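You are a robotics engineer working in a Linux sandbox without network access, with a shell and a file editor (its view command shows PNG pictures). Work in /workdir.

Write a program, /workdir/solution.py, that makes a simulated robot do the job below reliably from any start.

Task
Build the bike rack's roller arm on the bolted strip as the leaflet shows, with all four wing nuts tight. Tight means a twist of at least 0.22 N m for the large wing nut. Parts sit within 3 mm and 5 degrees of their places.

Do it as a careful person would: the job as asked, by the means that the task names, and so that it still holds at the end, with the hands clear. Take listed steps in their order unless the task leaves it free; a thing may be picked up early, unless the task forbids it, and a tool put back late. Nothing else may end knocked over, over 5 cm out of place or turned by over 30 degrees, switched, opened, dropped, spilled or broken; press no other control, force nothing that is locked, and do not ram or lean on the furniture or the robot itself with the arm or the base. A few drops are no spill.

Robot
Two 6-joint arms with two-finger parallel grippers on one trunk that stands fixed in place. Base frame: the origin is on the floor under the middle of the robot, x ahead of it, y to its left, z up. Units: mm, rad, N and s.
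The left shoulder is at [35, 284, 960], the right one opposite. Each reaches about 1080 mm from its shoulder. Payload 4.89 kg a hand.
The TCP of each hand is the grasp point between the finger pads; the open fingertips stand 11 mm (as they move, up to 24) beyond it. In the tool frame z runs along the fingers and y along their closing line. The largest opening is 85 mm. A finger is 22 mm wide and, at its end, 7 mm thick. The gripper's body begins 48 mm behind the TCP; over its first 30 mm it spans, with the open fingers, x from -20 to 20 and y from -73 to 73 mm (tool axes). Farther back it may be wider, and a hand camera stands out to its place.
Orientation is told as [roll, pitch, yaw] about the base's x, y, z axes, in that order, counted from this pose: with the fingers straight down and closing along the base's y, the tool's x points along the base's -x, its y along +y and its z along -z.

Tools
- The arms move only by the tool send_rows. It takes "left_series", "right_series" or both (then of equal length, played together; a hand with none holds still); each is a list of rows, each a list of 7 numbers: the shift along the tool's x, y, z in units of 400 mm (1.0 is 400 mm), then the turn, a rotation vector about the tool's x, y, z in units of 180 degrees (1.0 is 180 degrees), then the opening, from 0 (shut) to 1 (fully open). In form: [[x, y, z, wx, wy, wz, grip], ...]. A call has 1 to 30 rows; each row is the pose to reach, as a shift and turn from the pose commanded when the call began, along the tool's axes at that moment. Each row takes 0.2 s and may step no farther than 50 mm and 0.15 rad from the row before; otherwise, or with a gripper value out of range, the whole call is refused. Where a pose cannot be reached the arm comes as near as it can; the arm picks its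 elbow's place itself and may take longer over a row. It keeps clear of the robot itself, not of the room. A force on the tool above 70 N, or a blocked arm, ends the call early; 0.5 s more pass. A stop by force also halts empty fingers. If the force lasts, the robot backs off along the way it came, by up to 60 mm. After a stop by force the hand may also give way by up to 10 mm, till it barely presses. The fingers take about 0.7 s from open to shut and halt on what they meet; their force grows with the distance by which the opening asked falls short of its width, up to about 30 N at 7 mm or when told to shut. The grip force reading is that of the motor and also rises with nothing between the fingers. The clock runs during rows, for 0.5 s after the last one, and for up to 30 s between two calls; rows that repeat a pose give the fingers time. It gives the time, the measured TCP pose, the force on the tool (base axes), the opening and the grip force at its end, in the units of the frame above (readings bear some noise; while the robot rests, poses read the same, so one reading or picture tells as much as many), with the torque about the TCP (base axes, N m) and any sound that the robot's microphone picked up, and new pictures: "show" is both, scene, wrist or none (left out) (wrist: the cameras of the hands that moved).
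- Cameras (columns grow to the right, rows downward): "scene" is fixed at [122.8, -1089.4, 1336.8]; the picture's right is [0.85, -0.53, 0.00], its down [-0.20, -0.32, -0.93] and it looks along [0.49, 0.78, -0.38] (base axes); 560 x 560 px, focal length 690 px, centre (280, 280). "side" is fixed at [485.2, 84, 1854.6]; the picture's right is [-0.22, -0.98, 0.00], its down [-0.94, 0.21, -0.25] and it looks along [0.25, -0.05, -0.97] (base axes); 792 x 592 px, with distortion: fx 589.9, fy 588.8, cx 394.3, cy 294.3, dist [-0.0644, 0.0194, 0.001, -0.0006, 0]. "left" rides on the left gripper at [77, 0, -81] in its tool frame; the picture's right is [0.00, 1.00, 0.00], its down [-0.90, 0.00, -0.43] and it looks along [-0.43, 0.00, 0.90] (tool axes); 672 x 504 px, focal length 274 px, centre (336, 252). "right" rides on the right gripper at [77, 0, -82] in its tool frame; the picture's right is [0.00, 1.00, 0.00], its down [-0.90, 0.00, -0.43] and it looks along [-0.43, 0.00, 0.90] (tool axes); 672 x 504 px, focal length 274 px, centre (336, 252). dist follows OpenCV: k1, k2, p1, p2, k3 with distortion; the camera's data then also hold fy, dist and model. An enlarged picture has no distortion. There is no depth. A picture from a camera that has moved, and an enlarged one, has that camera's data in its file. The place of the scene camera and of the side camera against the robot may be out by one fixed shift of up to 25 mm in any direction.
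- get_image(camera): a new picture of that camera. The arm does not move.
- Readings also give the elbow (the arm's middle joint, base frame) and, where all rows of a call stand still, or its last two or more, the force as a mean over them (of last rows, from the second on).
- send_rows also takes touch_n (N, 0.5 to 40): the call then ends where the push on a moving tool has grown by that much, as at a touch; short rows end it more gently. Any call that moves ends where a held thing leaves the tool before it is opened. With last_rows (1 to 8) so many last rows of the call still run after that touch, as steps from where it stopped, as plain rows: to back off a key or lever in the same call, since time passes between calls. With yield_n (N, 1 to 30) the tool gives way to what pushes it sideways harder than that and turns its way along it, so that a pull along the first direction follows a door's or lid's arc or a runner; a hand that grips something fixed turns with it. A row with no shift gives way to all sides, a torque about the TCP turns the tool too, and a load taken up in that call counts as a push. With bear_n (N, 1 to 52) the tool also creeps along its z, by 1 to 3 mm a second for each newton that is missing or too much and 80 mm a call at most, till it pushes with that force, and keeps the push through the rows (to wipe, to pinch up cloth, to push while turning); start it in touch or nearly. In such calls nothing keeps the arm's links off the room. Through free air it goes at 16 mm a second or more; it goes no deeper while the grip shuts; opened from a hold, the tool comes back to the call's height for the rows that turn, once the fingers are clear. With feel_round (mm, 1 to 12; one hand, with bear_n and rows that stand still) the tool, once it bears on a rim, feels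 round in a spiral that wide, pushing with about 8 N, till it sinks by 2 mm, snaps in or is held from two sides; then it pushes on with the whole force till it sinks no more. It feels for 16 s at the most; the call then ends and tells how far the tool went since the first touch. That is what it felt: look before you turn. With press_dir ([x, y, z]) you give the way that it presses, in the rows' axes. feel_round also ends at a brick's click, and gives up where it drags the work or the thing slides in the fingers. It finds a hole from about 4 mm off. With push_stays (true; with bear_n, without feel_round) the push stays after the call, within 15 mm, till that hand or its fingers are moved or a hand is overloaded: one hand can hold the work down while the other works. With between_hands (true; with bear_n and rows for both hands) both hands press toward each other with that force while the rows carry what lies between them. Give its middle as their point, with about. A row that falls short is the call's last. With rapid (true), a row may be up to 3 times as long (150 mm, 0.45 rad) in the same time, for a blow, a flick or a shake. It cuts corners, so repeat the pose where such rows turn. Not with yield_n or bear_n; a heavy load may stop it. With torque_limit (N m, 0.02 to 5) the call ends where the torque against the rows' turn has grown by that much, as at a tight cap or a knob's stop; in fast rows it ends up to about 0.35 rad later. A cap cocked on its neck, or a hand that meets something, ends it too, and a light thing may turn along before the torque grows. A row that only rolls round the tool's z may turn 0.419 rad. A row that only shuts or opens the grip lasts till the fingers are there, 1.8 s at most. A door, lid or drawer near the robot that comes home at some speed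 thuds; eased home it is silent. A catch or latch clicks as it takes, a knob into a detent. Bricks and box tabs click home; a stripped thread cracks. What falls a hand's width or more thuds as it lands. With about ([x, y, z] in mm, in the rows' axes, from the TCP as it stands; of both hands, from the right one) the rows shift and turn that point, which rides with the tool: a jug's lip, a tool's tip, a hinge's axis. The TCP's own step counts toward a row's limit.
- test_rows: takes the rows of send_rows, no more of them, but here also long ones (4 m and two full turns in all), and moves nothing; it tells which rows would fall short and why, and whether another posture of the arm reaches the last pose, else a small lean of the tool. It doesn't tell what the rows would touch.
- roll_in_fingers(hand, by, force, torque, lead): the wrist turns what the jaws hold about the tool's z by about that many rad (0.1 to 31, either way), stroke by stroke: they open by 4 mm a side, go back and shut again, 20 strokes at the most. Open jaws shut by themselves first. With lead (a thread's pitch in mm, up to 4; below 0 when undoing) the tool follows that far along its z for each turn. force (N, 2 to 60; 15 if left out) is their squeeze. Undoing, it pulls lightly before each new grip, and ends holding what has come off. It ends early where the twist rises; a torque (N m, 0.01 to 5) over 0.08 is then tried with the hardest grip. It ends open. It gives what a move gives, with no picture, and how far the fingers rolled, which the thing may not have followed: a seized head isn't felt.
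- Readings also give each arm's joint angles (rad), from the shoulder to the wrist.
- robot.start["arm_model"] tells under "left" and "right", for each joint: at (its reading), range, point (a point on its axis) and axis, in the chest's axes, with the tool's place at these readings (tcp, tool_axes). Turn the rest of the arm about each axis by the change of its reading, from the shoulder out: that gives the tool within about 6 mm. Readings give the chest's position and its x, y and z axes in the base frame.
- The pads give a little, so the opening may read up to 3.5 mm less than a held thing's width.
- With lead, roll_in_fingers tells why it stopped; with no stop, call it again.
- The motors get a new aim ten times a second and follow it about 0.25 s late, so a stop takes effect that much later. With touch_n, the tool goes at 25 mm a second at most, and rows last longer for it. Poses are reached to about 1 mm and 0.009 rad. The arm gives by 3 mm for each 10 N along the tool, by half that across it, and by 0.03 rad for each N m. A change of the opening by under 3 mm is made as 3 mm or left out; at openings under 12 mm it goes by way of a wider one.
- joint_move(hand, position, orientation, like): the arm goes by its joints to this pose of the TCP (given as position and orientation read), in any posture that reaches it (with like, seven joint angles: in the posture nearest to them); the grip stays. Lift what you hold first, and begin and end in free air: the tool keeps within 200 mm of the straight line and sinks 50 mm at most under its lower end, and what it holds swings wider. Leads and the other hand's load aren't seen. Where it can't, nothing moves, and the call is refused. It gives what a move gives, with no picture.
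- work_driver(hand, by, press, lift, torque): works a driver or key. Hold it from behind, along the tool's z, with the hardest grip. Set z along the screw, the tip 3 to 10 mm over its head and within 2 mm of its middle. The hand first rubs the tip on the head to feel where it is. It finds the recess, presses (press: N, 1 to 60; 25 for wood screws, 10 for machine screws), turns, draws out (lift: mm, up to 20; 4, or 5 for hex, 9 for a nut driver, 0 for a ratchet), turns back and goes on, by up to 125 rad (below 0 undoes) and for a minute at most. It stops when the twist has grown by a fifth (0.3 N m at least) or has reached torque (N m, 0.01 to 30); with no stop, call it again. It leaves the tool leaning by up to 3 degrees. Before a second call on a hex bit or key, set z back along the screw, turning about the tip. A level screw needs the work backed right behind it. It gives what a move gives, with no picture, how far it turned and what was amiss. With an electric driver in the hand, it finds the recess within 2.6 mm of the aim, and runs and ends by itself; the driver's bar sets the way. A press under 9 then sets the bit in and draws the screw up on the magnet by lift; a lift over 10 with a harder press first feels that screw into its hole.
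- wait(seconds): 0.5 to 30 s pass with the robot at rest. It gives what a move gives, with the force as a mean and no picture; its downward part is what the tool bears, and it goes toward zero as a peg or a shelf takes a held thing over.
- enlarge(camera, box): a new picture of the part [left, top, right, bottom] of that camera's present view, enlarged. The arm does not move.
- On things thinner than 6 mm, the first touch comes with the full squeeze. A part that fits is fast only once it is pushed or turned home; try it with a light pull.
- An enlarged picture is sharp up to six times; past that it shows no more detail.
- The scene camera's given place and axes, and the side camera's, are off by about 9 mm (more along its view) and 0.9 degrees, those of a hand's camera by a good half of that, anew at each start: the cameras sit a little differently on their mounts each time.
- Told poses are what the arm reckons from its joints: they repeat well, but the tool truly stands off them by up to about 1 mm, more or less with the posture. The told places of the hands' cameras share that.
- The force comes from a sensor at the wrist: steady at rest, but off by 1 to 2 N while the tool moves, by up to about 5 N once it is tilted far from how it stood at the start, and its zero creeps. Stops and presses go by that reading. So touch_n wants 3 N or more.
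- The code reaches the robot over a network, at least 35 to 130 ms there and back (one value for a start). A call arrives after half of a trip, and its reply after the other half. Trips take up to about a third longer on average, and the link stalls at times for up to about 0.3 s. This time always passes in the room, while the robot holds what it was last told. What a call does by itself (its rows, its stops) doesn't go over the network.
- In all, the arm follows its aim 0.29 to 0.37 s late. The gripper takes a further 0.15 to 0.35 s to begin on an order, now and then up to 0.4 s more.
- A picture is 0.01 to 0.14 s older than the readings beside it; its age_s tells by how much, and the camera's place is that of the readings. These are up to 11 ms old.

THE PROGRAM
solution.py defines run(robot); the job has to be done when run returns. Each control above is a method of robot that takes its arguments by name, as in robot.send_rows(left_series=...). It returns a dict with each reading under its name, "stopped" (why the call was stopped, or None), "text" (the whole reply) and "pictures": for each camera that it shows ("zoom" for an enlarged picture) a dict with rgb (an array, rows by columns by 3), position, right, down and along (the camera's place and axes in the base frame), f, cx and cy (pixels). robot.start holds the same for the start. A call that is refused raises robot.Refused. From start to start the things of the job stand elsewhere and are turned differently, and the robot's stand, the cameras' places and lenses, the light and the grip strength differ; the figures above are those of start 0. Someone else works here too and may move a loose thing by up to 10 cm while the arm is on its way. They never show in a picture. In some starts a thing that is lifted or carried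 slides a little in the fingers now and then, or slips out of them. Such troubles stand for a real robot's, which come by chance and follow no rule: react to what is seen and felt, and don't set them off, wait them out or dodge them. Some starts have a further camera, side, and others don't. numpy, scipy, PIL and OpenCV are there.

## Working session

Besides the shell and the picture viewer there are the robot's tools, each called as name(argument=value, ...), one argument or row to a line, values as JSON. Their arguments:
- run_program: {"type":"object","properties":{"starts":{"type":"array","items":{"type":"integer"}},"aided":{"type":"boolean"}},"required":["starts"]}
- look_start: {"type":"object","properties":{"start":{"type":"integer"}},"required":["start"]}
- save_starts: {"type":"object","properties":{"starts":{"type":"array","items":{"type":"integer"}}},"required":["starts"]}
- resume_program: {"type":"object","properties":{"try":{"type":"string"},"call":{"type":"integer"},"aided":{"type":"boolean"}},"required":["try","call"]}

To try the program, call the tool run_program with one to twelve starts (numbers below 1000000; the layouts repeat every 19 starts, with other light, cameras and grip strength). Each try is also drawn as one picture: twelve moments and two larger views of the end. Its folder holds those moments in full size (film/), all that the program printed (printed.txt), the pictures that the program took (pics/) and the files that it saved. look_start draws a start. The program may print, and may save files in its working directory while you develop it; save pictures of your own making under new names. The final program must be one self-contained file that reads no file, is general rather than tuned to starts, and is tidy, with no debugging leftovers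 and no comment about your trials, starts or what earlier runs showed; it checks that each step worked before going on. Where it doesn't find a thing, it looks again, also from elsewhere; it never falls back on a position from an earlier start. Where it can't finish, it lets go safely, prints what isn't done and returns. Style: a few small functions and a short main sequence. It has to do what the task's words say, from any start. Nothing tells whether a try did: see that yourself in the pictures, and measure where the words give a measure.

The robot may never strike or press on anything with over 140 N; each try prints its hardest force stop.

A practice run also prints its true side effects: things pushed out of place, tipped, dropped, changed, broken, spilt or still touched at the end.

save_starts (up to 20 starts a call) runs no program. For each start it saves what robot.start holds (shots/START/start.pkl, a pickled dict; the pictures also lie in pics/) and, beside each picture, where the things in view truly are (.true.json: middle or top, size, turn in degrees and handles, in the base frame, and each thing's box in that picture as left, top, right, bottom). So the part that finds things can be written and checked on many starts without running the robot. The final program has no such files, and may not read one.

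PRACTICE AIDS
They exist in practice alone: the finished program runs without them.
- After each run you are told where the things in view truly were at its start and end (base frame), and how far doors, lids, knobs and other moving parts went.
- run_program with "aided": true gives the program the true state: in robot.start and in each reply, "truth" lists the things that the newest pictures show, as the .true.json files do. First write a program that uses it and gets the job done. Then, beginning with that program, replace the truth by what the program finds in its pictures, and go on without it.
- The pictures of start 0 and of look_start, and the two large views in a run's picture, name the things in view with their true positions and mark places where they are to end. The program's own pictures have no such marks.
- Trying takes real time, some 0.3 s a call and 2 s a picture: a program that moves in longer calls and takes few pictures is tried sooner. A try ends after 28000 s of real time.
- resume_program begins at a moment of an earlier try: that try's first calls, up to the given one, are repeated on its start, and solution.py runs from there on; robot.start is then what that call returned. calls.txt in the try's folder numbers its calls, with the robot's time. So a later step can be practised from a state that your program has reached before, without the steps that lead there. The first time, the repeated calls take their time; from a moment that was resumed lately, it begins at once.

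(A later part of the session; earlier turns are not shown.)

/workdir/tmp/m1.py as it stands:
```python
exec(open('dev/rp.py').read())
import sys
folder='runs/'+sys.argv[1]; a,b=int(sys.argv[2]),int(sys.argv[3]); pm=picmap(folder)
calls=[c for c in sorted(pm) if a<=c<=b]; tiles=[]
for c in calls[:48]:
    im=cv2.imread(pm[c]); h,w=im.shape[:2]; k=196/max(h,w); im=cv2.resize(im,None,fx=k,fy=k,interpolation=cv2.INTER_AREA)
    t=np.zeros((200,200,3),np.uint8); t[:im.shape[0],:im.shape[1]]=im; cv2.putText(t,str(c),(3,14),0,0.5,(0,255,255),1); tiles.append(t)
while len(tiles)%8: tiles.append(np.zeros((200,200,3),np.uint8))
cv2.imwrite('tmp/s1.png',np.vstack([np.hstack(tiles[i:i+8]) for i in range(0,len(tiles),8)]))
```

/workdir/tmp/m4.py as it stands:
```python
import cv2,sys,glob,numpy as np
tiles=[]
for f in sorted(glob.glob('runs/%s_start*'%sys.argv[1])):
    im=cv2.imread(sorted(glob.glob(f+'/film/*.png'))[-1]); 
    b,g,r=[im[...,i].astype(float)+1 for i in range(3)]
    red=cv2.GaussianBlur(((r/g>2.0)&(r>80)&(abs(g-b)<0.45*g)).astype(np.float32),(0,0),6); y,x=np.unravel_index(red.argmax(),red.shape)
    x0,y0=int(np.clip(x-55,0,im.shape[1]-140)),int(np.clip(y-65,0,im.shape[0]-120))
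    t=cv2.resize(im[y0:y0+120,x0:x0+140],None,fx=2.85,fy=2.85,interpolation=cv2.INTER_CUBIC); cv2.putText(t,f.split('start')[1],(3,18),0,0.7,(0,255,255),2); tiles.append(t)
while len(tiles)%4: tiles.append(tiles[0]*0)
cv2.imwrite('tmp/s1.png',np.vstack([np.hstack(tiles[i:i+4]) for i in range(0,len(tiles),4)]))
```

run_program(
  starts=[199,207,208,209,210,211,212,213,214,215,216,217],
)

```text
start 199: the program ran to its end; ended at 1423 s after 619 calls; force stops 0; side effects: none; picture: runs/036_start199/film.png
truly, at the start (base frame, mm): tyre flange middle [586.0, 315.0, 756.0], turned -100.0 degrees; tyre flange middle [699.0, 316.0, 756.0], turned -99.0 degrees; oiled roller middle [602.0, 43.0, 782.0], turned -103.0 degrees; tyre flange middle [555.0, -50.0, 756.0], turned 126.0 degrees; tyre flange middle [538.0, 37.0, 756.0], turned -81.0 degrees; oiled roller middle [766.0, 98.0, 782.0], turned 153.0 degrees; short spacer middle [522.0, -290.0, 763.0], turned 7.0 degrees; short spacer middle [559.0, -470.0, 767.0], turned -12.0 degrees; short spacer middle [841.0, -421.0, 767.0], turned -69.0 degrees; short spacer middle [852.0, -515.0, 767.0], turned 155.0 degrees; tyre fork middle [792.0, 215.0, 771.0], turned -90.0 degrees; cover strip middle [820.0, -115.0, 771.0], turned -90.0 degrees; wide washer middle [720.0, -350.0, 765.0], turned -90.0 degrees; wide washer middle [720.0, -405.0, 765.0], turned -90.0 degrees; wide washer middle [720.0, -460.0, 765.0], turned -90.0 degrees; wide washer middle [720.0, -515.0, 765.0], turned -90.0 degrees
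truly, at the end (base frame, mm): tyre flange middle [720.0, -256.0, 839.0], turned -139.0 degrees; tyre flange middle [720.0, 27.0, 839.0], turned -114.0 degrees; oiled roller middle [720.0, -256.0, 805.0], turned -131.0 degrees; tyre flange middle [721.0, 27.0, 771.0], turned 125.0 degrees; tyre flange middle [720.0, -256.0, 771.0], turned -119.0 degrees; oiled roller middle [721.0, 27.0, 805.0], turned 158.0 degrees; short spacer middle [720.0, -160.0, 828.0], turned 45.0 degrees; short spacer middle [720.0, -161.0, 782.0], turned 1.0 degrees; short spacer middle [720.0, -70.0, 782.0], turned -46.0 degrees; short spacer middle [721.0, -70.0, 828.0], turned -180.0 degrees; tyre fork middle [687.0, -115.0, 805.0], turned -90.0 degrees; cover strip middle [720.0, -115.0, 851.0], turned -90.0 degrees; wide washer middle [720.0, 27.0, 860.0], turned -135.0 degrees; wide washer middle [721.0, -70.0, 860.0], turned -86.0 degrees; wide washer middle [720.0, -160.0, 860.0], turned -71.0 degrees; wide washer middle [719.0, -257.0, 860.0], turned -88.0 degrees
The roller arm is built and its wing nuts are tight.

start 207: the program ran to its end; ended at 1587 s after 680 calls; force stops 0; side effects: none; picture: runs/036_start207/film.png
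truly, at the start (base frame, mm): tyre flange middle [869.0, 271.0, 756.0], turned -74.0 degrees; tyre flange middle [692.0, 223.0, 756.0], turned 44.0 degrees; oiled roller middle [692.0, 52.0, 782.0], turned -27.0 degrees; tyre flange middle [668.0, 145.0, 756.0], turned -169.0 degrees; tyre flange middle [653.0, -121.0, 756.0], turned -159.0 degrees; oiled roller middle [752.0, 17.0, 782.0], turned 99.0 degrees; short spacer middle [745.0, -380.0, 767.0], turned -4.0 degrees; short spacer middle [934.0, -523.0, 767.0], turned -26.0 degrees; short spacer middle [767.0, -538.0, 767.0], turned 103.0 degrees; short spacer middle [871.0, -490.0, 767.0], turned 63.0 degrees; tyre fork middle [892.0, 165.0, 771.0], turned -90.0 degrees; cover strip middle [920.0, -165.0, 771.0], turned -90.0 degrees; wide washer middle [820.0, -400.0, 765.0], turned -90.0 degrees; wide washer middle [820.0, -455.0, 765.0], turned -90.0 degrees; wide washer middle [820.0, -510.0, 765.0], turned -90.0 degrees; wide washer middle [820.0, -565.0, 765.0], turned -90.0 degrees
truly, at the end (base frame, mm): tyre flange middle [820.0, -306.0, 839.0], turned 137.0 degrees; tyre flange middle [819.0, -306.0, 771.0], turned 1.0 degrees; oiled roller middle [821.0, -306.0, 805.0], turned -62.0 degrees; tyre flange middle [820.0, -23.0, 839.0], turned -180.0 degrees; tyre flange middle [821.0, -23.0, 771.0], turned -163.0 degrees; oiled roller middle [821.0, -23.0, 805.0], turned -65.0 degrees; short spacer middle [820.0, -119.0, 782.0], turned 0.0 degrees; short spacer middle [820.0, -121.0, 828.0], turned 0.0 degrees; short spacer middle [819.0, -210.0, 828.0], turned 134.0 degrees; short spacer middle [820.0, -209.0, 782.0], turned 90.0 degrees; tyre fork middle [788.0, -164.0, 805.0], turned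 -90.0 degrees; cover strip middle [821.0, -165.0, 851.0], turned -90.0 degrees; wide washer middle [820.0, -23.0, 860.0], turned -137.0 degrees; wide washer middle [820.0, -120.0, 860.0], turned -91.0 degrees; wide washer middle [820.0, -210.0, 860.0], turned -79.0 degrees; wide washer middle [819.0, -306.0, 860.0], turned -35.0 degrees
Trying again: the fork left the fingers.
Trying again: the fork left the fingers.
Trying again: the nut left the fingers.
Trying again: the nut left the fingers.
The roller arm is built and its wing nuts are tight.

start 208: the program ran to its end; ended at 1556 s after 699 calls; force stops 0; side effects: none; picture: runs/036_start208/film.png
truly, at the start (base frame, mm): tyre flange middle [734.0, 260.0, 756.0], turned -12.0 degrees; tyre flange middle [729.0, 335.0, 756.0], turned 105.0 degrees; oiled roller middle [636.0, 59.0, 782.0], turned -112.0 degrees; tyre flange middle [843.0, 334.0, 756.0], turned 12.0 degrees; tyre flange middle [766.0, 183.0, 756.0], turned 88.0 degrees; oiled roller middle [666.0, -24.0, 782.0], turned 46.0 degrees; short spacer middle [707.0, -353.0, 767.0], turned 157.0 degrees; short spacer middle [824.0, -456.0, 767.0], turned 121.0 degrees; short spacer middle [893.0, -407.0, 767.0], turned 115.0 degrees; short spacer middle [874.0, -528.0, 767.0], turned 151.0 degrees; tyre fork middle [842.0, 215.0, 771.0], turned -90.0 degrees; cover strip middle [870.0, -115.0, 771.0], turned -90.0 degrees; wide washer middle [770.0, -350.0, 765.0], turned -90.0 degrees; wide washer middle [770.0, -405.0, 765.0], turned -90.0 degrees; wide washer middle [770.0, -460.0, 765.0], turned -90.0 degrees; wide washer middle [770.0, -515.0, 765.0], turned -90.0 degrees
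truly, at the end (base frame, mm): tyre flange middle [770.0, -257.0, 771.0], turned 94.0 degrees; tyre flange middle [771.0, 26.0, 839.0], turned 93.0 degrees; oiled roller middle [770.0, -257.0, 805.0], turned -144.0 degrees; tyre flange middle [770.0, -257.0, 839.0], turned 166.0 degrees; tyre flange middle [770.0, 26.0, 771.0], turned 90.0 degrees; oiled roller middle [771.0, 26.0, 805.0], turned 58.0 degrees; short spacer middle [770.0, -71.0, 782.0], turned 135.0 degrees; short spacer middle [771.0, -70.0, 828.0], turned 134.0 degrees; short spacer middle [770.0, -161.0, 782.0], turned 133.0 degrees; short spacer middle [770.0, -160.0, 828.0], turned 180.0 degrees; tyre fork middle [737.0, -116.0, 805.0], turned -90.0 degrees; cover strip middle [771.0, -116.0, 851.0], turned -90.0 degrees; wide washer middle [771.0, 26.0, 860.0], turned -180.0 degrees; wide washer middle [770.0, -71.0, 860.0], turned -76.0 degrees; wide washer middle [770.0, -160.0, 860.0], turned -59.0 degrees; wide washer middle [770.0, -257.0, 860.0], turned -76.0 degrees
Trying again: the flange left the fingers.
Trying again: the roller is not where it was.
Trying again: the spacer left the fingers.
Trying again: the nut left the fingers.
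The roller arm is built and its wing nuts are tight.

start 209: the program ran to its end; ended at 1363 s after 610 calls; force stops 0; side effects: none; picture: runs/036_start209/film.png
truly, at the start (base frame, mm): tyre flange middle [864.0, 449.0, 755.0], turned -12.0 degrees; tyre flange middle [645.0, 376.0, 756.0], turned 98.0 degrees; oiled roller middle [704.0, 74.0, 782.0], turned -45.0 degrees; tyre flange middle [778.0, 444.0, 756.0], turned 74.0 degrees; tyre flange middle [716.0, 355.0, 756.0], turned 101.0 degrees; oiled roller middle [762.0, 165.0, 782.0], turned -85.0 degrees; short spacer middle [683.0, -68.0, 767.0], turned -25.0 degrees; short spacer middle [749.0, -363.0, 767.0], turned 145.0 degrees; short spacer middle [930.0, -441.0, 767.0], turned 2.0 degrees; short spacer middle [751.0, -455.0, 767.0], turned -22.0 degrees; tyre fork middle [892.0, 315.0, 771.0], turned -90.0 degrees; cover strip middle [920.0, -15.0, 771.0], turned -90.0 degrees; wide washer middle [820.0, -250.0, 765.0], turned -90.0 degrees; wide washer middle [820.0, -305.0, 765.0], turned -90.0 degrees; wide washer middle [820.0, -360.0, 765.0], turned -90.0 degrees; wide washer middle [820.0, -415.0, 765.0], turned -90.0 degrees
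truly, at the end (base frame, mm): tyre flange middle [820.0, -156.0, 839.0], turned -98.0 degrees; tyre flange middle [819.0, -156.0, 771.0], turned -139.0 degrees; oiled roller middle [821.0, -156.0, 805.0], turned -64.0 degrees; tyre flange middle [821.0, 127.0, 839.0], turned 41.0 degrees; tyre flange middle [821.0, 128.0, 771.0], turned 91.0 degrees; oiled roller middle [820.0, 127.0, 805.0], turned -107.0 degrees; short spacer middle [819.0, 30.0, 782.0], turned 1.0 degrees; short spacer middle [820.0, -60.0, 782.0], turned 135.0 degrees; short spacer middle [820.0, 31.0, 828.0], turned 0.0 degrees; short spacer middle [820.0, -59.0, 828.0], turned -1.0 degrees; tyre fork middle [787.0, -14.0, 805.0], turned -90.0 degrees; cover strip middle [820.0, -15.0, 851.0], turned -91.0 degrees; wide washer middle [820.0, 128.0, 860.0], turned 164.0 degrees; wide washer middle [821.0, 30.0, 860.0], turned -78.0 degrees; wide washer middle [820.0, -59.0, 860.0], turned -82.0 degrees; wide washer middle [820.0, -156.0, 860.0], turned -94.0 degrees
Trying again: the spacer is not where it was.
The roller arm is built and its wing nuts are tight.

start 210: the program ran to its end; ended at 1482 s after 619 calls; force stops 0; side effects: none; picture: runs/036_start210/film.png
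truly, at the start (base frame, mm): tyre flange middle [728.0, 294.0, 756.0], turned 54.0 degrees; tyre flange middle [829.0, 287.0, 756.0], turned -1.0 degrees; oiled roller middle [650.0, -18.0, 782.0], turned 73.0 degrees; tyre flange middle [592.0, 157.0, 756.0], turned 46.0 degrees; tyre flange middle [617.0, -84.0, 756.0], turned -18.0 degrees; oiled roller middle [714.0, -25.0, 782.0], turned -1.0 degrees; short spacer middle [825.0, -397.0, 767.0], turned -78.0 degrees; short spacer middle [836.0, -548.0, 767.0], turned 6.0 degrees; short spacer middle [855.0, -457.0, 767.0], turned -90.0 degrees; short spacer middle [887.0, -614.0, 767.0], turned -171.0 degrees; tyre fork middle [842.0, 165.0, 771.0], turned -90.0 degrees; cover strip middle [870.0, -165.0, 771.0], turned -90.0 degrees; wide washer middle [770.0, -400.0, 765.0], turned -90.0 degrees; wide washer middle [770.0, -455.0, 765.0], turned -90.0 degrees; wide washer middle [770.0, -510.0, 765.0], turned -90.0 degrees; wide washer middle [770.0, -565.0, 765.0], turned -90.0 degrees
truly, at the end (base frame, mm): tyre flange middle [770.0, -306.0, 839.0], turned 174.0 degrees; tyre flange middle [771.0, -23.0, 839.0], turned -31.0 degrees; oiled roller middle [771.0, -307.0, 805.0], turned 43.0 degrees; tyre flange middle [770.0, -307.0, 771.0], turned 1.0 degrees; tyre flange middle [771.0, -23.0, 771.0], turned -33.0 degrees; oiled roller middle [772.0, -23.0, 805.0], turned -1.0 degrees; short spacer middle [770.0, -120.0, 782.0], turned -45.0 degrees; short spacer middle [771.0, -120.0, 828.0], turned 45.0 degrees; short spacer middle [770.0, -209.0, 782.0], turned -89.0 degrees; short spacer middle [770.0, -209.0, 828.0], turned -135.0 degrees; tyre fork middle [737.0, -165.0, 805.0], turned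 -90.0 degrees; cover strip middle [771.0, -166.0, 851.0], turned -90.0 degrees; wide washer middle [771.0, -24.0, 860.0], turned -179.0 degrees; wide washer middle [770.0, -120.0, 860.0], turned -91.0 degrees; wide washer middle [769.0, -210.0, 860.0], turned -70.0 degrees; wide washer middle [770.0, -307.0, 860.0], turned -92.0 degrees
Trying again: the nut left the fingers.
The roller arm is built and its wing nuts are tight.

start 211: the program ran to its end; ended at 1432 s after 610 calls; force stops 0; side effects: none; picture: runs/036_start211/film.png
truly, at the start (base frame, mm): tyre flange middle [564.0, 284.0, 756.0], turned 64.0 degrees; tyre flange middle [664.0, 276.0, 756.0], turned -15.0 degrees; oiled roller middle [658.0, -83.0, 782.0], turned 68.0 degrees; tyre flange middle [547.0, 197.0, 756.0], turned -13.0 degrees; tyre flange middle [705.0, 202.0, 756.0], turned -74.0 degrees; oiled roller middle [639.0, -23.0, 782.0], turned -133.0 degrees; short spacer middle [541.0, -434.0, 767.0], turned 159.0 degrees; short spacer middle [796.0, -592.0, 767.0], turned 105.0 degrees; short spacer middle [805.0, -457.0, 767.0], turned -90.0 degrees; short spacer middle [661.0, -449.0, 767.0], turned 173.0 degrees; tyre fork middle [792.0, 165.0, 771.0], turned -90.0 degrees; cover strip middle [820.0, -165.0, 771.0], turned -90.0 degrees; wide washer middle [720.0, -400.0, 765.0], turned -90.0 degrees; wide washer middle [720.0, -455.0, 765.0], turned -90.0 degrees; wide washer middle [720.0, -510.0, 765.0], turned -90.0 degrees; wide washer middle [720.0, -565.0, 765.0], turned -90.0 degrees
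truly, at the end (base frame, mm): tyre flange middle [720.0, -307.0, 839.0], turned 18.0 degrees; tyre flange middle [721.0, -24.0, 839.0], turned -46.0 degrees; oiled roller middle [720.0, -307.0, 805.0], turned 49.0 degrees; tyre flange middle [720.0, -307.0, 771.0], turned -51.0 degrees; tyre flange middle [721.0, -24.0, 771.0], turned -107.0 degrees; oiled roller middle [721.0, -24.0, 805.0], turned -126.0 degrees; short spacer middle [721.0, -120.0, 828.0], turned 180.0 degrees; short spacer middle [720.0, -211.0, 828.0], turned 135.0 degrees; short spacer middle [719.0, -210.0, 782.0], turned -92.0 degrees; short spacer middle [721.0, -121.0, 782.0], turned -180.0 degrees; tyre fork middle [687.0, -166.0, 805.0], turned -90.0 degrees; cover strip middle [721.0, -166.0, 851.0], turned -90.0 degrees; wide washer middle [720.0, -24.0, 860.0], turned -106.0 degrees; wide washer middle [720.0, -121.0, 860.0], turned -50.0 degrees; wide washer middle [719.0, -210.0, 860.0], turned -78.0 degrees; wide washer middle [720.0, -307.0, 860.0], turned -67.0 degrees
The roller arm is built and its wing nuts are tight.

start 212: the program ran to its end; ended at 1406 s after 616 calls; force stops 0; side effects: none; picture: runs/036_start212/film.png
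truly, at the start (base frame, mm): tyre flange middle [544.0, 172.0, 756.0], turned -69.0 degrees; tyre flange middle [670.0, 389.0, 756.0], turned -54.0 degrees; oiled roller middle [651.0, 110.0, 782.0], turned 18.0 degrees; tyre flange middle [577.0, 92.0, 756.0], turned 174.0 degrees; tyre flange middle [559.0, 340.0, 756.0], turned -4.0 degrees; oiled roller middle [795.0, 140.0, 782.0], turned 122.0 degrees; short spacer middle [585.0, -222.0, 767.0], turned 57.0 degrees; short spacer middle [671.0, -414.0, 767.0], turned 160.0 degrees; short spacer middle [782.0, -378.0, 767.0], turned -161.0 degrees; short spacer middle [848.0, -500.0, 767.0], turned -167.0 degrees; tyre fork middle [792.0, 265.0, 771.0], turned -90.0 degrees; cover strip middle [820.0, -65.0, 771.0], turned -90.0 degrees; wide washer middle [720.0, -300.0, 765.0], turned -90.0 degrees; wide washer middle [720.0, -355.0, 765.0], turned -90.0 degrees; wide washer middle [720.0, -410.0, 765.0], turned -90.0 degrees; wide washer middle [720.0, -465.0, 765.0], turned -90.0 degrees
truly, at the end (base frame, mm): tyre flange middle [720.0, -206.0, 771.0], turned -113.0 degrees; tyre flange middle [719.0, -206.0, 839.0], turned 7.0 degrees; oiled roller middle [721.0, 77.0, 805.0], turned 20.0 degrees; tyre flange middle [721.0, 77.0, 771.0], turned 161.0 degrees; tyre flange middle [721.0, 77.0, 839.0], turned -16.0 degrees; oiled roller middle [720.0, -206.0, 805.0], turned -166.0 degrees; short spacer middle [720.0, -19.0, 782.0], turned 46.0 degrees; short spacer middle [720.0, -20.0, 828.0], turned 180.0 degrees; short spacer middle [719.0, -110.0, 782.0], turned -135.0 degrees; short spacer middle [720.0, -109.0, 828.0], turned -135.0 degrees; tyre fork middle [688.0, -65.0, 805.0], turned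 -90.0 degrees; cover strip middle [719.0, -65.0, 851.0], turned -90.0 degrees; wide washer middle [721.0, 76.0, 860.0], turned 180.0 degrees; wide washer middle [720.0, -20.0, 860.0], turned -75.0 degrees; wide washer middle [720.0, -110.0, 860.0], turned -72.0 degrees; wide washer middle [720.0, -206.0, 860.0], turned -88.0 degrees
The roller arm is built and its wing nuts are tight.

start 213: the program ran to its end; ended at 1468 s after 637 calls; force stops 0; side effects: none; picture: runs/036_start213/film.png
truly, at the start (base frame, mm): tyre flange middle [826.0, 315.0, 756.0], turned 22.0 degrees; tyre flange middle [737.0, 245.0, 756.0], turned -170.0 degrees; oiled roller middle [689.0, 67.0, 782.0], turned -70.0 degrees; tyre flange middle [636.0, 315.0, 756.0], turned 28.0 degrees; tyre flange middle [891.0, 412.0, 756.0], turned -43.0 degrees; oiled roller middle [719.0, 175.0, 782.0], turned 27.0 degrees; short spacer middle [623.0, -137.0, 763.0], turned -142.0 degrees; short spacer middle [905.0, -369.0, 767.0], turned -90.0 degrees; short spacer middle [929.0, -283.0, 767.0], turned -31.0 degrees; short spacer middle [909.0, -463.0, 767.0], turned 136.0 degrees; tyre fork middle [892.0, 315.0, 771.0], turned -90.0 degrees; cover strip middle [920.0, -15.0, 771.0], turned -90.0 degrees; wide washer middle [820.0, -250.0, 765.0], turned -90.0 degrees; wide washer middle [820.0, -305.0, 765.0], turned -90.0 degrees; wide washer middle [820.0, -360.0, 765.0], turned -90.0 degrees; wide washer middle [820.0, -415.0, 765.0], turned -90.0 degrees
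truly, at the end (base frame, mm): tyre flange middle [821.0, 128.0, 839.0], turned -79.0 degrees; tyre flange middle [820.0, 127.0, 771.0], turned 152.0 degrees; oiled roller middle [819.0, -155.0, 805.0], turned -93.0 degrees; tyre flange middle [819.0, -155.0, 771.0], turned 120.0 degrees; tyre flange middle [820.0, -156.0, 839.0], turned 150.0 degrees; oiled roller middle [821.0, 128.0, 805.0], turned 38.0 degrees; short spacer middle [820.0, -59.0, 828.0], turned 134.0 degrees; short spacer middle [820.0, -59.0, 782.0], turned -90.0 degrees; short spacer middle [820.0, 30.0, 782.0], turned -46.0 degrees; short spacer middle [820.0, 32.0, 828.0], turned 134.0 degrees; tyre fork middle [787.0, -14.0, 805.0], turned -90.0 degrees; cover strip middle [821.0, -15.0, 851.0], turned -90.0 degrees; wide washer middle [821.0, 127.0, 860.0], turned -169.0 degrees; wide washer middle [820.0, 31.0, 860.0], turned -92.0 degrees; wide washer middle [820.0, -60.0, 860.0], turned -77.0 degrees; wide washer middle [820.0, -156.0, 860.0], turned -81.0 degrees
The roller arm is built and its wing nuts are tight.

start 214: the program ran to its end; ended at 1442 s after 625 calls; force stops 0; side effects: none; picture: runs/036_start214/film.png
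truly, at the start (base frame, mm): tyre flange middle [499.0, 384.0, 756.0], turned 123.0 degrees; tyre flange middle [528.0, 81.0, 756.0], turned -171.0 degrees; oiled roller middle [649.0, 167.0, 782.0], turned 37.0 degrees; tyre flange middle [674.0, 358.0, 756.0], turned -166.0 degrees; tyre flange middle [523.0, 284.0, 756.0], turned 11.0 degrees; oiled roller middle [614.0, 98.0, 782.0], turned 26.0 degrees; short spacer middle [510.0, -184.0, 767.0], turned -59.0 degrees; short spacer middle [801.0, -414.0, 767.0], turned -45.0 degrees; short spacer middle [523.0, -476.0, 767.0], turned 87.0 degrees; short spacer middle [587.0, -492.0, 767.0], turned 56.0 degrees; tyre fork middle [742.0, 265.0, 771.0], turned -90.0 degrees; cover strip middle [770.0, -65.0, 771.0], turned -90.0 degrees; wide washer middle [670.0, -300.0, 765.0], turned -90.0 degrees; wide washer middle [670.0, -355.0, 765.0], turned -90.0 degrees; wide washer middle [670.0, -410.0, 765.0], turned -90.0 degrees; wide washer middle [670.0, -465.0, 765.0], turned -90.0 degrees
truly, at the end (base frame, mm): tyre flange middle [670.0, -206.0, 839.0], turned 78.0 degrees; tyre flange middle [671.0, 77.0, 771.0], turned -149.0 degrees; oiled roller middle [670.0, -207.0, 805.0], turned 20.0 degrees; tyre flange middle [671.0, 77.0, 839.0], turned -166.0 degrees; tyre flange middle [670.0, -206.0, 771.0], turned -15.0 degrees; oiled roller middle [671.0, 78.0, 805.0], turned 30.0 degrees; short spacer middle [671.0, -20.0, 782.0], turned -46.0 degrees; short spacer middle [671.0, -109.0, 782.0], turned -46.0 degrees; short spacer middle [671.0, -110.0, 828.0], turned 90.0 degrees; short spacer middle [671.0, -19.0, 828.0], turned 134.0 degrees; tyre fork middle [637.0, -64.0, 805.0], turned -90.0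 degrees; cover strip middle [669.0, -65.0, 851.0], turned -90.0 degrees; wide washer middle [671.0, 77.0, 860.0], turned 178.0 degrees; wide washer middle [670.0, -19.0, 860.0], turned -93.0 degrees; wide washer middle [670.0, -110.0, 860.0], turned -73.0 degrees; wide washer middle [670.0, -206.0, 860.0], turned -67.0 degrees
The roller arm is built and its wing nuts are tight.

start 215: the program ran to its end; ended at 1505 s after 624 calls; force stops 0; side effects: none; picture: runs/036_start215/film.png
truly, at the start (base frame, mm): tyre flange middle [614.0, 268.0, 756.0], turned 29.0 degrees; tyre flange middle [490.0, 370.0, 756.0], turned 34.0 degrees; oiled roller middle [602.0, 45.0, 782.0], turned 135.0 degrees; tyre flange middle [738.0, 386.0, 756.0], turned -147.0 degrees; tyre flange middle [491.0, 243.0, 756.0], turned 53.0 degrees; oiled roller middle [546.0, 100.0, 782.0], turned -90.0 degrees; short spacer middle [557.0, -253.0, 767.0], turned 151.0 degrees; short spacer middle [755.0, -419.0, 767.0], turned -90.0 degrees; short spacer middle [755.0, -357.0, 767.0], turned -90.0 degrees; short spacer middle [747.0, -511.0, 767.0], turned 85.0 degrees; tyre fork middle [742.0, 265.0, 771.0], turned -90.0 degrees; cover strip middle [770.0, -65.0, 771.0], turned -90.0 degrees; wide washer middle [670.0, -300.0, 765.0], turned -90.0 degrees; wide washer middle [670.0, -355.0, 765.0], turned -90.0 degrees; wide washer middle [670.0, -410.0, 765.0], turned -90.0 degrees; wide washer middle [670.0, -465.0, 765.0], turned -90.0 degrees
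truly, at the end (base frame, mm): tyre flange middle [670.0, 76.0, 771.0], turned 15.0 degrees; tyre flange middle [670.0, -207.0, 839.0], turned -9.0 degrees; oiled roller middle [671.0, 76.0, 805.0], turned 138.0 degrees; tyre flange middle [671.0, 76.0, 839.0], turned -174.0 degrees; tyre flange middle [669.0, -206.0, 771.0], turned 3.0 degrees; oiled roller middle [670.0, -207.0, 805.0], turned -120.0 degrees; short spacer middle [671.0, -21.0, 782.0], turned 179.0 degrees; short spacer middle [671.0, -21.0, 828.0], turned -46.0 degrees; short spacer middle [671.0, -111.0, 782.0], turned -46.0 degrees; short spacer middle [671.0, -111.0, 828.0], turned 89.0 degrees; tyre fork middle [637.0, -66.0, 805.0], turned -91.0 degrees; cover strip middle [670.0, -65.0, 851.0], turned -90.0 degrees; wide washer middle [671.0, 76.0, 860.0], turned -179.0 degrees; wide washer middle [671.0, -21.0, 860.0], turned -94.0 degrees; wide washer middle [670.0, -111.0, 860.0], turned -74.0 degrees; wide washer middle [670.0, -207.0, 860.0], turned -69.0 degrees
The roller arm is built and its wing nuts are tight.

start 216: the program ran to its end; ended at 1456 s after 628 calls; force stops 0; side effects: none; picture: runs/036_start216/film.png
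truly, at the start (base frame, mm): tyre flange middle [693.0, 453.0, 753.0], turned -172.0 degrees; tyre flange middle [809.0, 374.0, 756.0], turned -73.0 degrees; oiled roller middle [876.0, 198.0, 782.0], turned 96.0 degrees; tyre flange middle [765.0, 289.0, 756.0], turned -46.0 degrees; tyre flange middle [676.0, 104.0, 756.0], turned -136.0 degrees; oiled roller middle [694.0, 222.0, 782.0], turned -145.0 degrees; short spacer middle [905.0, -245.0, 767.0], turned -90.0 degrees; short spacer middle [894.0, -370.0, 767.0], turned -113.0 degrees; short spacer middle [752.0, -313.0, 767.0], turned -88.0 degrees; short spacer middle [932.0, -307.0, 767.0], turned 52.0 degrees; tyre fork middle [892.0, 315.0, 771.0], turned -90.0 degrees; cover strip middle [920.0, -15.0, 771.0], turned -90.0 degrees; wide washer middle [820.0, -250.0, 765.0], turned -90.0 degrees; wide washer middle [820.0, -305.0, 765.0], turned -90.0 degrees; wide washer middle [820.0, -360.0, 765.0], turned -90.0 degrees; wide washer middle [820.0, -415.0, 765.0], turned -90.0 degrees
truly, at the end (base frame, mm): tyre flange middle [820.0, -156.0, 839.0], turned 82.0 degrees; tyre flange middle [820.0, 127.0, 839.0], turned -101.0 degrees; oiled roller middle [821.0, 127.0, 805.0], turned 92.0 degrees; tyre flange middle [820.0, -156.0, 771.0], turned 74.0 degrees; tyre flange middle [820.0, 127.0, 771.0], turned -135.0 degrees; oiled roller middle [820.0, -156.0, 805.0], turned -164.0 degrees; short spacer middle [821.0, 31.0, 782.0], turned -135.0 degrees; short spacer middle [820.0, -59.0, 828.0], turned -90.0 degrees; short spacer middle [820.0, -59.0, 782.0], turned -90.0 degrees; short spacer middle [821.0, 30.0, 828.0], turned 45.0 degrees; tyre fork middle [788.0, -14.0, 805.0], turned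 -90.0 degrees; cover strip middle [820.0, -15.0, 851.0], turned -90.0 degrees; wide washer middle [821.0, 127.0, 860.0], turned -168.0 degrees; wide washer middle [820.0, 31.0, 860.0], turned -90.0 degrees; wide washer middle [819.0, -59.0, 860.0], turned -73.0 degrees; wide washer middle [819.0, -156.0, 860.0], turned -92.0 degrees
The roller arm is built and its wing nuts are tight.

start 217: the program ran to its end; ended at 1481 s after 634 calls; force stops 0; side effects: none; picture: runs/036_start217/film.png
truly, at the start (base frame, mm): tyre flange middle [896.0, 478.0, 756.0], turned 92.0 degrees; tyre flange middle [813.0, 449.0, 756.0], turned 134.0 degrees; oiled roller middle [769.0, 207.0, 782.0], turned 1.0 degrees; tyre flange middle [663.0, 293.0, 756.0], turned -113.0 degrees; tyre flange middle [758.0, 356.0, 756.0], turned -76.0 degrees; oiled roller middle [730.0, 143.0, 782.0], turned 100.0 degrees; short spacer middle [731.0, -153.0, 767.0], turned 152.0 degrees; short spacer middle [669.0, -377.0, 767.0], turned -109.0 degrees; short spacer middle [738.0, -250.0, 767.0], turned -56.0 degrees; short spacer middle [896.0, -251.0, 767.0], turned -15.0 degrees; tyre fork middle [892.0, 365.0, 771.0], turned -90.0 degrees; cover strip middle [920.0, 35.0, 771.0], turned -90.0 degrees; wide washer middle [820.0, -200.0, 765.0], turned -90.0 degrees; wide washer middle [820.0, -255.0, 765.0], turned -90.0 degrees; wide washer middle [820.0, -310.0, 765.0], turned -90.0 degrees; wide washer middle [820.0, -365.0, 765.0], turned -90.0 degrees
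truly, at the end (base frame, mm): tyre flange middle [819.0, -107.0, 839.0], turned -135.0 degrees; tyre flange middle [820.0, 176.0, 839.0], turned 120.0 degrees; oiled roller middle [821.0, 176.0, 805.0], turned -18.0 degrees; tyre flange middle [819.0, -107.0, 771.0], turned -43.0 degrees; tyre flange middle [820.0, 176.0, 771.0], turned -92.0 degrees; oiled roller middle [820.0, -107.0, 805.0], turned 78.0 degrees; short spacer middle [820.0, 79.0, 782.0], turned -178.0 degrees; short spacer middle [819.0, -10.0, 828.0], turned -90.0 degrees; short spacer middle [821.0, 80.0, 828.0], turned -135.0 degrees; short spacer middle [820.0, -10.0, 782.0], turned 0.0 degrees; tyre fork middle [787.0, 35.0, 805.0], turned -90.0 degrees; cover strip middle [820.0, 35.0, 851.0], turned 90.0 degrees; wide washer middle [820.0, 176.0, 860.0], turned -89.0 degrees; wide washer middle [820.0, 79.0, 860.0], turned -180.0 degrees; wide washer middle [820.0, -10.0, 860.0], turned -61.0 degrees; wide washer middle [819.0, -106.0, 860.0], turned -77.0 degrees
Trying again: the spacer left the fingers.
The roller arm is built and its wing nuts are tight.
```

```bash
cd /workdir; cmp solution.py final_036.py && cmp solution.py runs/036_start217/solution.py && echo same; python3 tmp/m4.py 036; cat runs/036_start*/printed.txt | sort | uniq -c; grep -n "open(\|pickle\|truth\|imwrite\|np.load\|np.save\|sleep" solution.py; grep -n "#" solution.py | grep -v "# ---" | cut -c1-170
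```

```text
same
     12 The roller arm is built and its wing nuts are tight.
      1 Trying again: the flange left the fingers.
      2 Trying again: the fork left the fingers.
      4 Trying again: the nut left the fingers.
      1 Trying again: the roller is not where it was.
      1 Trying again: the spacer is not where it was.
      2 Trying again: the spacer left the fingers.
759:        """Whether what was taken for a loose part is in truth one that has been mounted."""
127:        self.edges = np.zeros((0, 13))  # point, stretch of edge, both faces' normals, seen only in outline
167:SEEN, SURE = 0.45, 0.58  # shares of a shape's edges that a picture bears out
298:    field = (g * g).sum(2) / ((abs(g) ** 2).sum(2) + 0.7 ** 2)  # the edges' doubled directions
312:        weight = np.exp(3 * (doubled[:, None] / doubled).real).sum(1) ** -0.5  # rare directions count more
327:BOLT_Y = (141.5, 45.0, -45.0, -141.5)  # along the strip
329:NUT_ENTRY = 2.1  # how far a nut sinks over the tip of its bolt before the thread takes
387:SPINS = dict(flange=24, roller=24, washer=24, spacer=8, nut=2, cover=2, fork=1)  # like poses about the hole
389:# The leaflet's steps: the part, the places along the strip, the height of the seat.
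390:# The inner nuts come first, because the cover rests on the spacers.
396:# The mat and what is fixed to it, about the middle of the strip.
397:BENCH_HEIGHT = 750.0  # a first guess for the search
399:DOOR = (150, 540)  # beyond this corner the door's handle stands out
400:CARD = prism([(LEAFLET_FOOT - 2, TABLE), (WALL, TABLE), (WALL, 290), (244, 290)],  # the leaflet, from the side
423:DOWN = np.diag([-1.0, 1.0, -1.0])  # the tool's axes at roll, pitch and yaw zero
424:STRETCH_MARGIN = 5.0               # how far short of straight the arm stays
425:TWIST_LIMIT = 170.0                # the last joint's range, less a margin
473:        self.shift = np.zeros(3)  # from this arm's readings to the frame that both arms share
474:        self.load = self.held = self.grasp = None  # the part in hand, its pose in the tool's frame, the grasp
478:        self.home = pose([400, 520 * np.sign(self.shoulder[1]), 1080], DOWN)  # clear of the bench and the other arm
508:    # Reach. These take a pose of the tool, or a stack of them.
554:    # Motion. These give why the arm stopped early, or None.
648:    # Pictures.
689:    share: float = 0.6  # how well the last picture bore it out
690:    moves: int = 0      # how often it was set down elsewhere
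691:    misses: list = field(default_factory=list)  # the tool's poses in which taking it went wrong
706:SEATS = [Part(kind, pose([0, y, z])) for kind, ys, z in LEAFLET for y in ys]  # in the strip's frame
751:        self.screwed = []   # for each nut on its bolt, the arm that turned it and the tool's last pose
752:        self.phantoms = []  # places where a close look showed no part after all
800:STEADY, LOOSE = [3, 3, 0.7, 1, 1, 10], [3, 3, 2, 8, 8, 10]  # slack for a part that lies flat, or anyhow
801:# The directions in a part that may point up when it lies on its side.
847:        rests = (ground.rested(shape, flat, view.T[:3, 3], margin) for margin in (0, -4))  # on a step, or next to it
862:    astray = abs(apply(inv(bench.frame), spot)[1]) > MAT_Y[1] + 55  # among things that are no part of the kit
1002:        if rests and (kind == "fork" or part.share > 0.76):  # the cover's straight edges are easily mistaken
1059:CLEARANCE = 0.5  # of the fingertips over the mat
1061:ENDWISE = [np.c_[-way * Y, way * Z, -X] for way in (1, -1)]  # axes of a tool that shuts along a part's hole
1067:    T: np.ndarray        # the tool's pose in the part's frame
1068:    contact: np.ndarray  # the point between the pads, in the part's frame
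1071:    mounts: bool = True  # whether the part can go onto its bolt in this grasp
1072:    lands: bool = False  # whether a fingertip must touch down to reach the part
1073:    play: float = 14.0   # by how much the fingers open wider than the part, where there is room
1170:            + 0.05 * (-100 * tools[:, 2, 0]).clip(0) ** 1.5)  # a low camera sees badly
1257:    tests = ((32, 1), (44, 1), (44, 14), (60, 14), (90, 40))  # how far around, and from what height on, things count
1393:CRUISE, HOVER = 145.0, 68.0  # the least heights of the empty hand over the mat: to cross it, to look at a part
1595:    if bench.relief().headroom(part.points) > 10:  # it lay on top of something unknown
1604:    twist = 10 * (arm.load.kind == "nut" and arm.grasp.mounts)  # a nut that is held by its boss may turn about it
1695:    if seat.kind in ("washer", "nut"):  # the bare bolt mirrors the cover, so that its edges are faint
1793:TIGHT = 0.7             # N m at the wrist: enough for the thread's friction, and for the stack to settle
1794:TURNING_OPENING = 48.0  # lets the wings pass
1899:        plan.part.misses.clear()  # they tell nothing about the way it will lie now
```

View /workdir/tmp/s1.png

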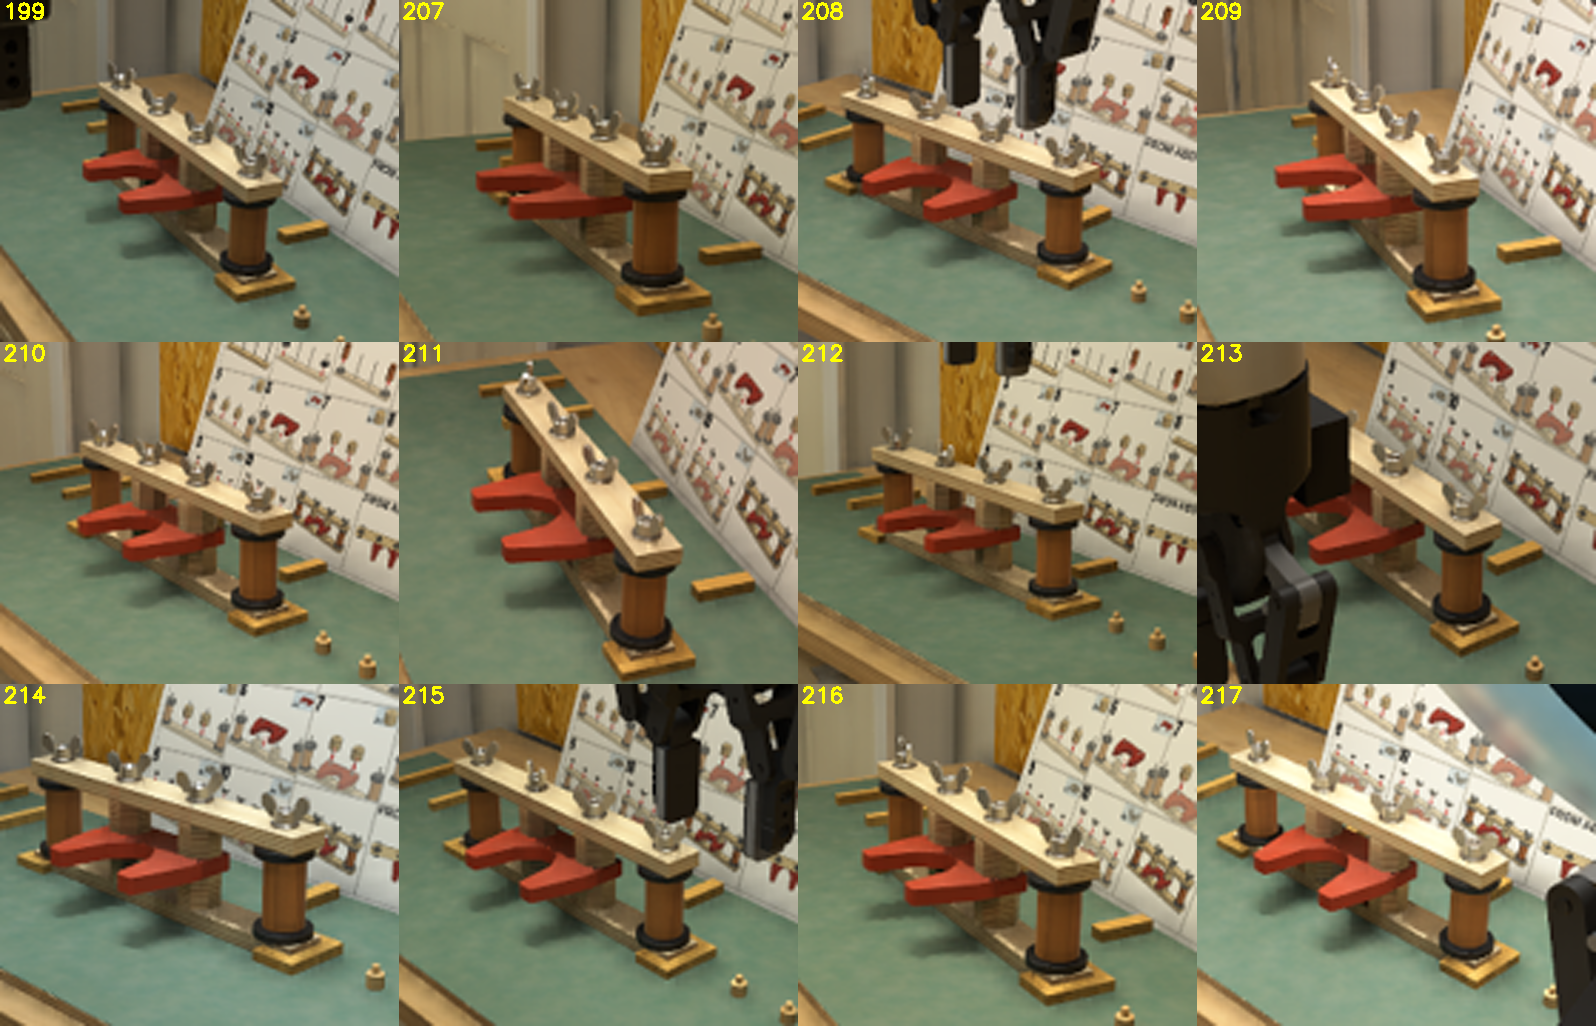

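View /workdir/runs/036_start213/film.png

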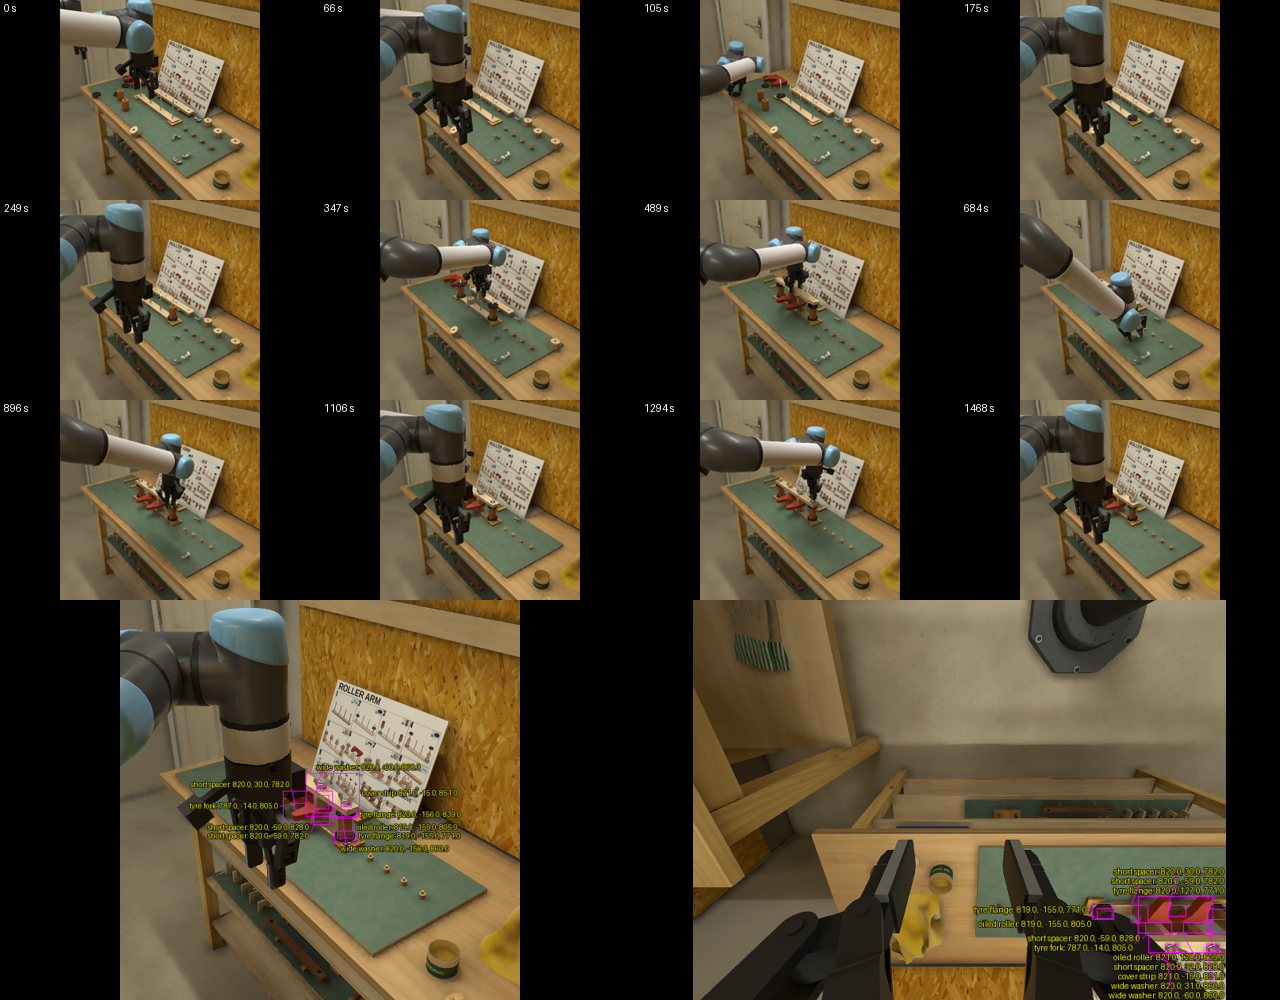

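```bash
cd /workdir && ls runs/036_start213/film; cat > tmp/m5.py <<'EOF'
import cv2,glob,numpy as np
F=sorted(glob.glob('runs/036_start213/film/*.png'))[-4:]
cv2.imwrite('tmp/s2.png',np.hstack([cv2.resize(cv2.imread(f)[150:400,180:420],None,fx=1.65,fy=1.65,interpolation=cv2.INTER_CUBIC) for f in F]))
EOF
python3 tmp/m5.py
```

```text
00_0s.png
01_66s.png
02_105s.png
03_175s.png
04_249s.png
05_347s.png
06_489s.png
07_684s.png
08_896s.png
09_1106s.png
10_1294s.png
11_1468s.png
```

View /workdir/tmp/s2.png

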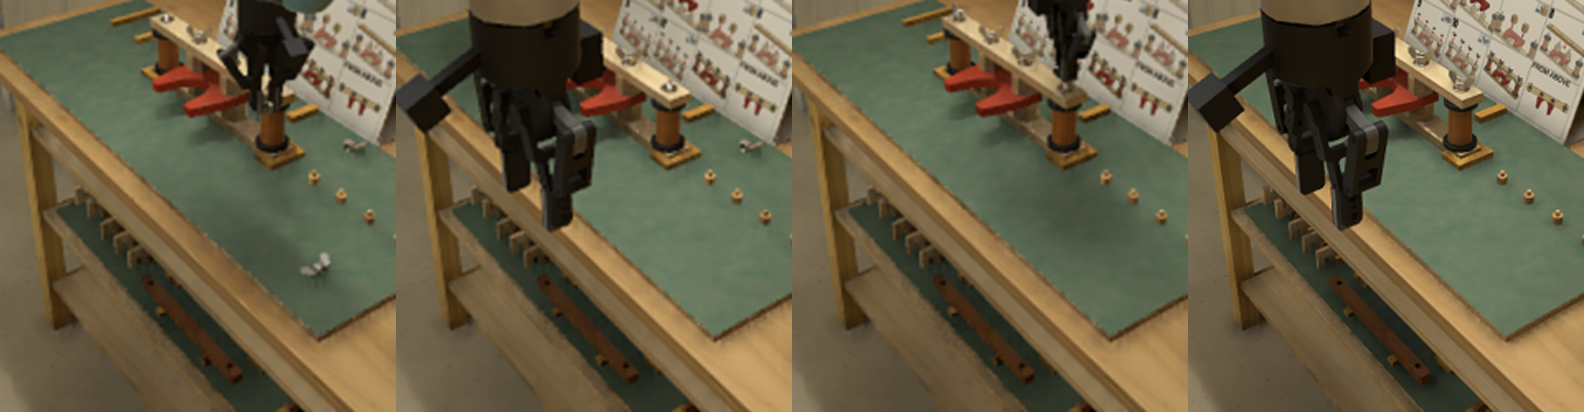

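```bash
cd /workdir && cat > tmp/m5.py <<'EOF'
import cv2,glob,numpy as np
F=[f for f in sorted(glob.glob('runs/036_start213/film/*.png')) if '896' in f or '1294' in f]
top=np.hstack([cv2.resize(cv2.imread(f)[135:205,255:345],None,fx=8,fy=8,interpolation=cv2.INTER_CUBIC) for f in F])
cv2.imwrite('tmp/s2.png',top)
EOF
python3 tmp/m5.py; OMP_NUM_THREADS=1 python3 tmp/m1.py 036_start213 440 637
```

```text
(no output)
```

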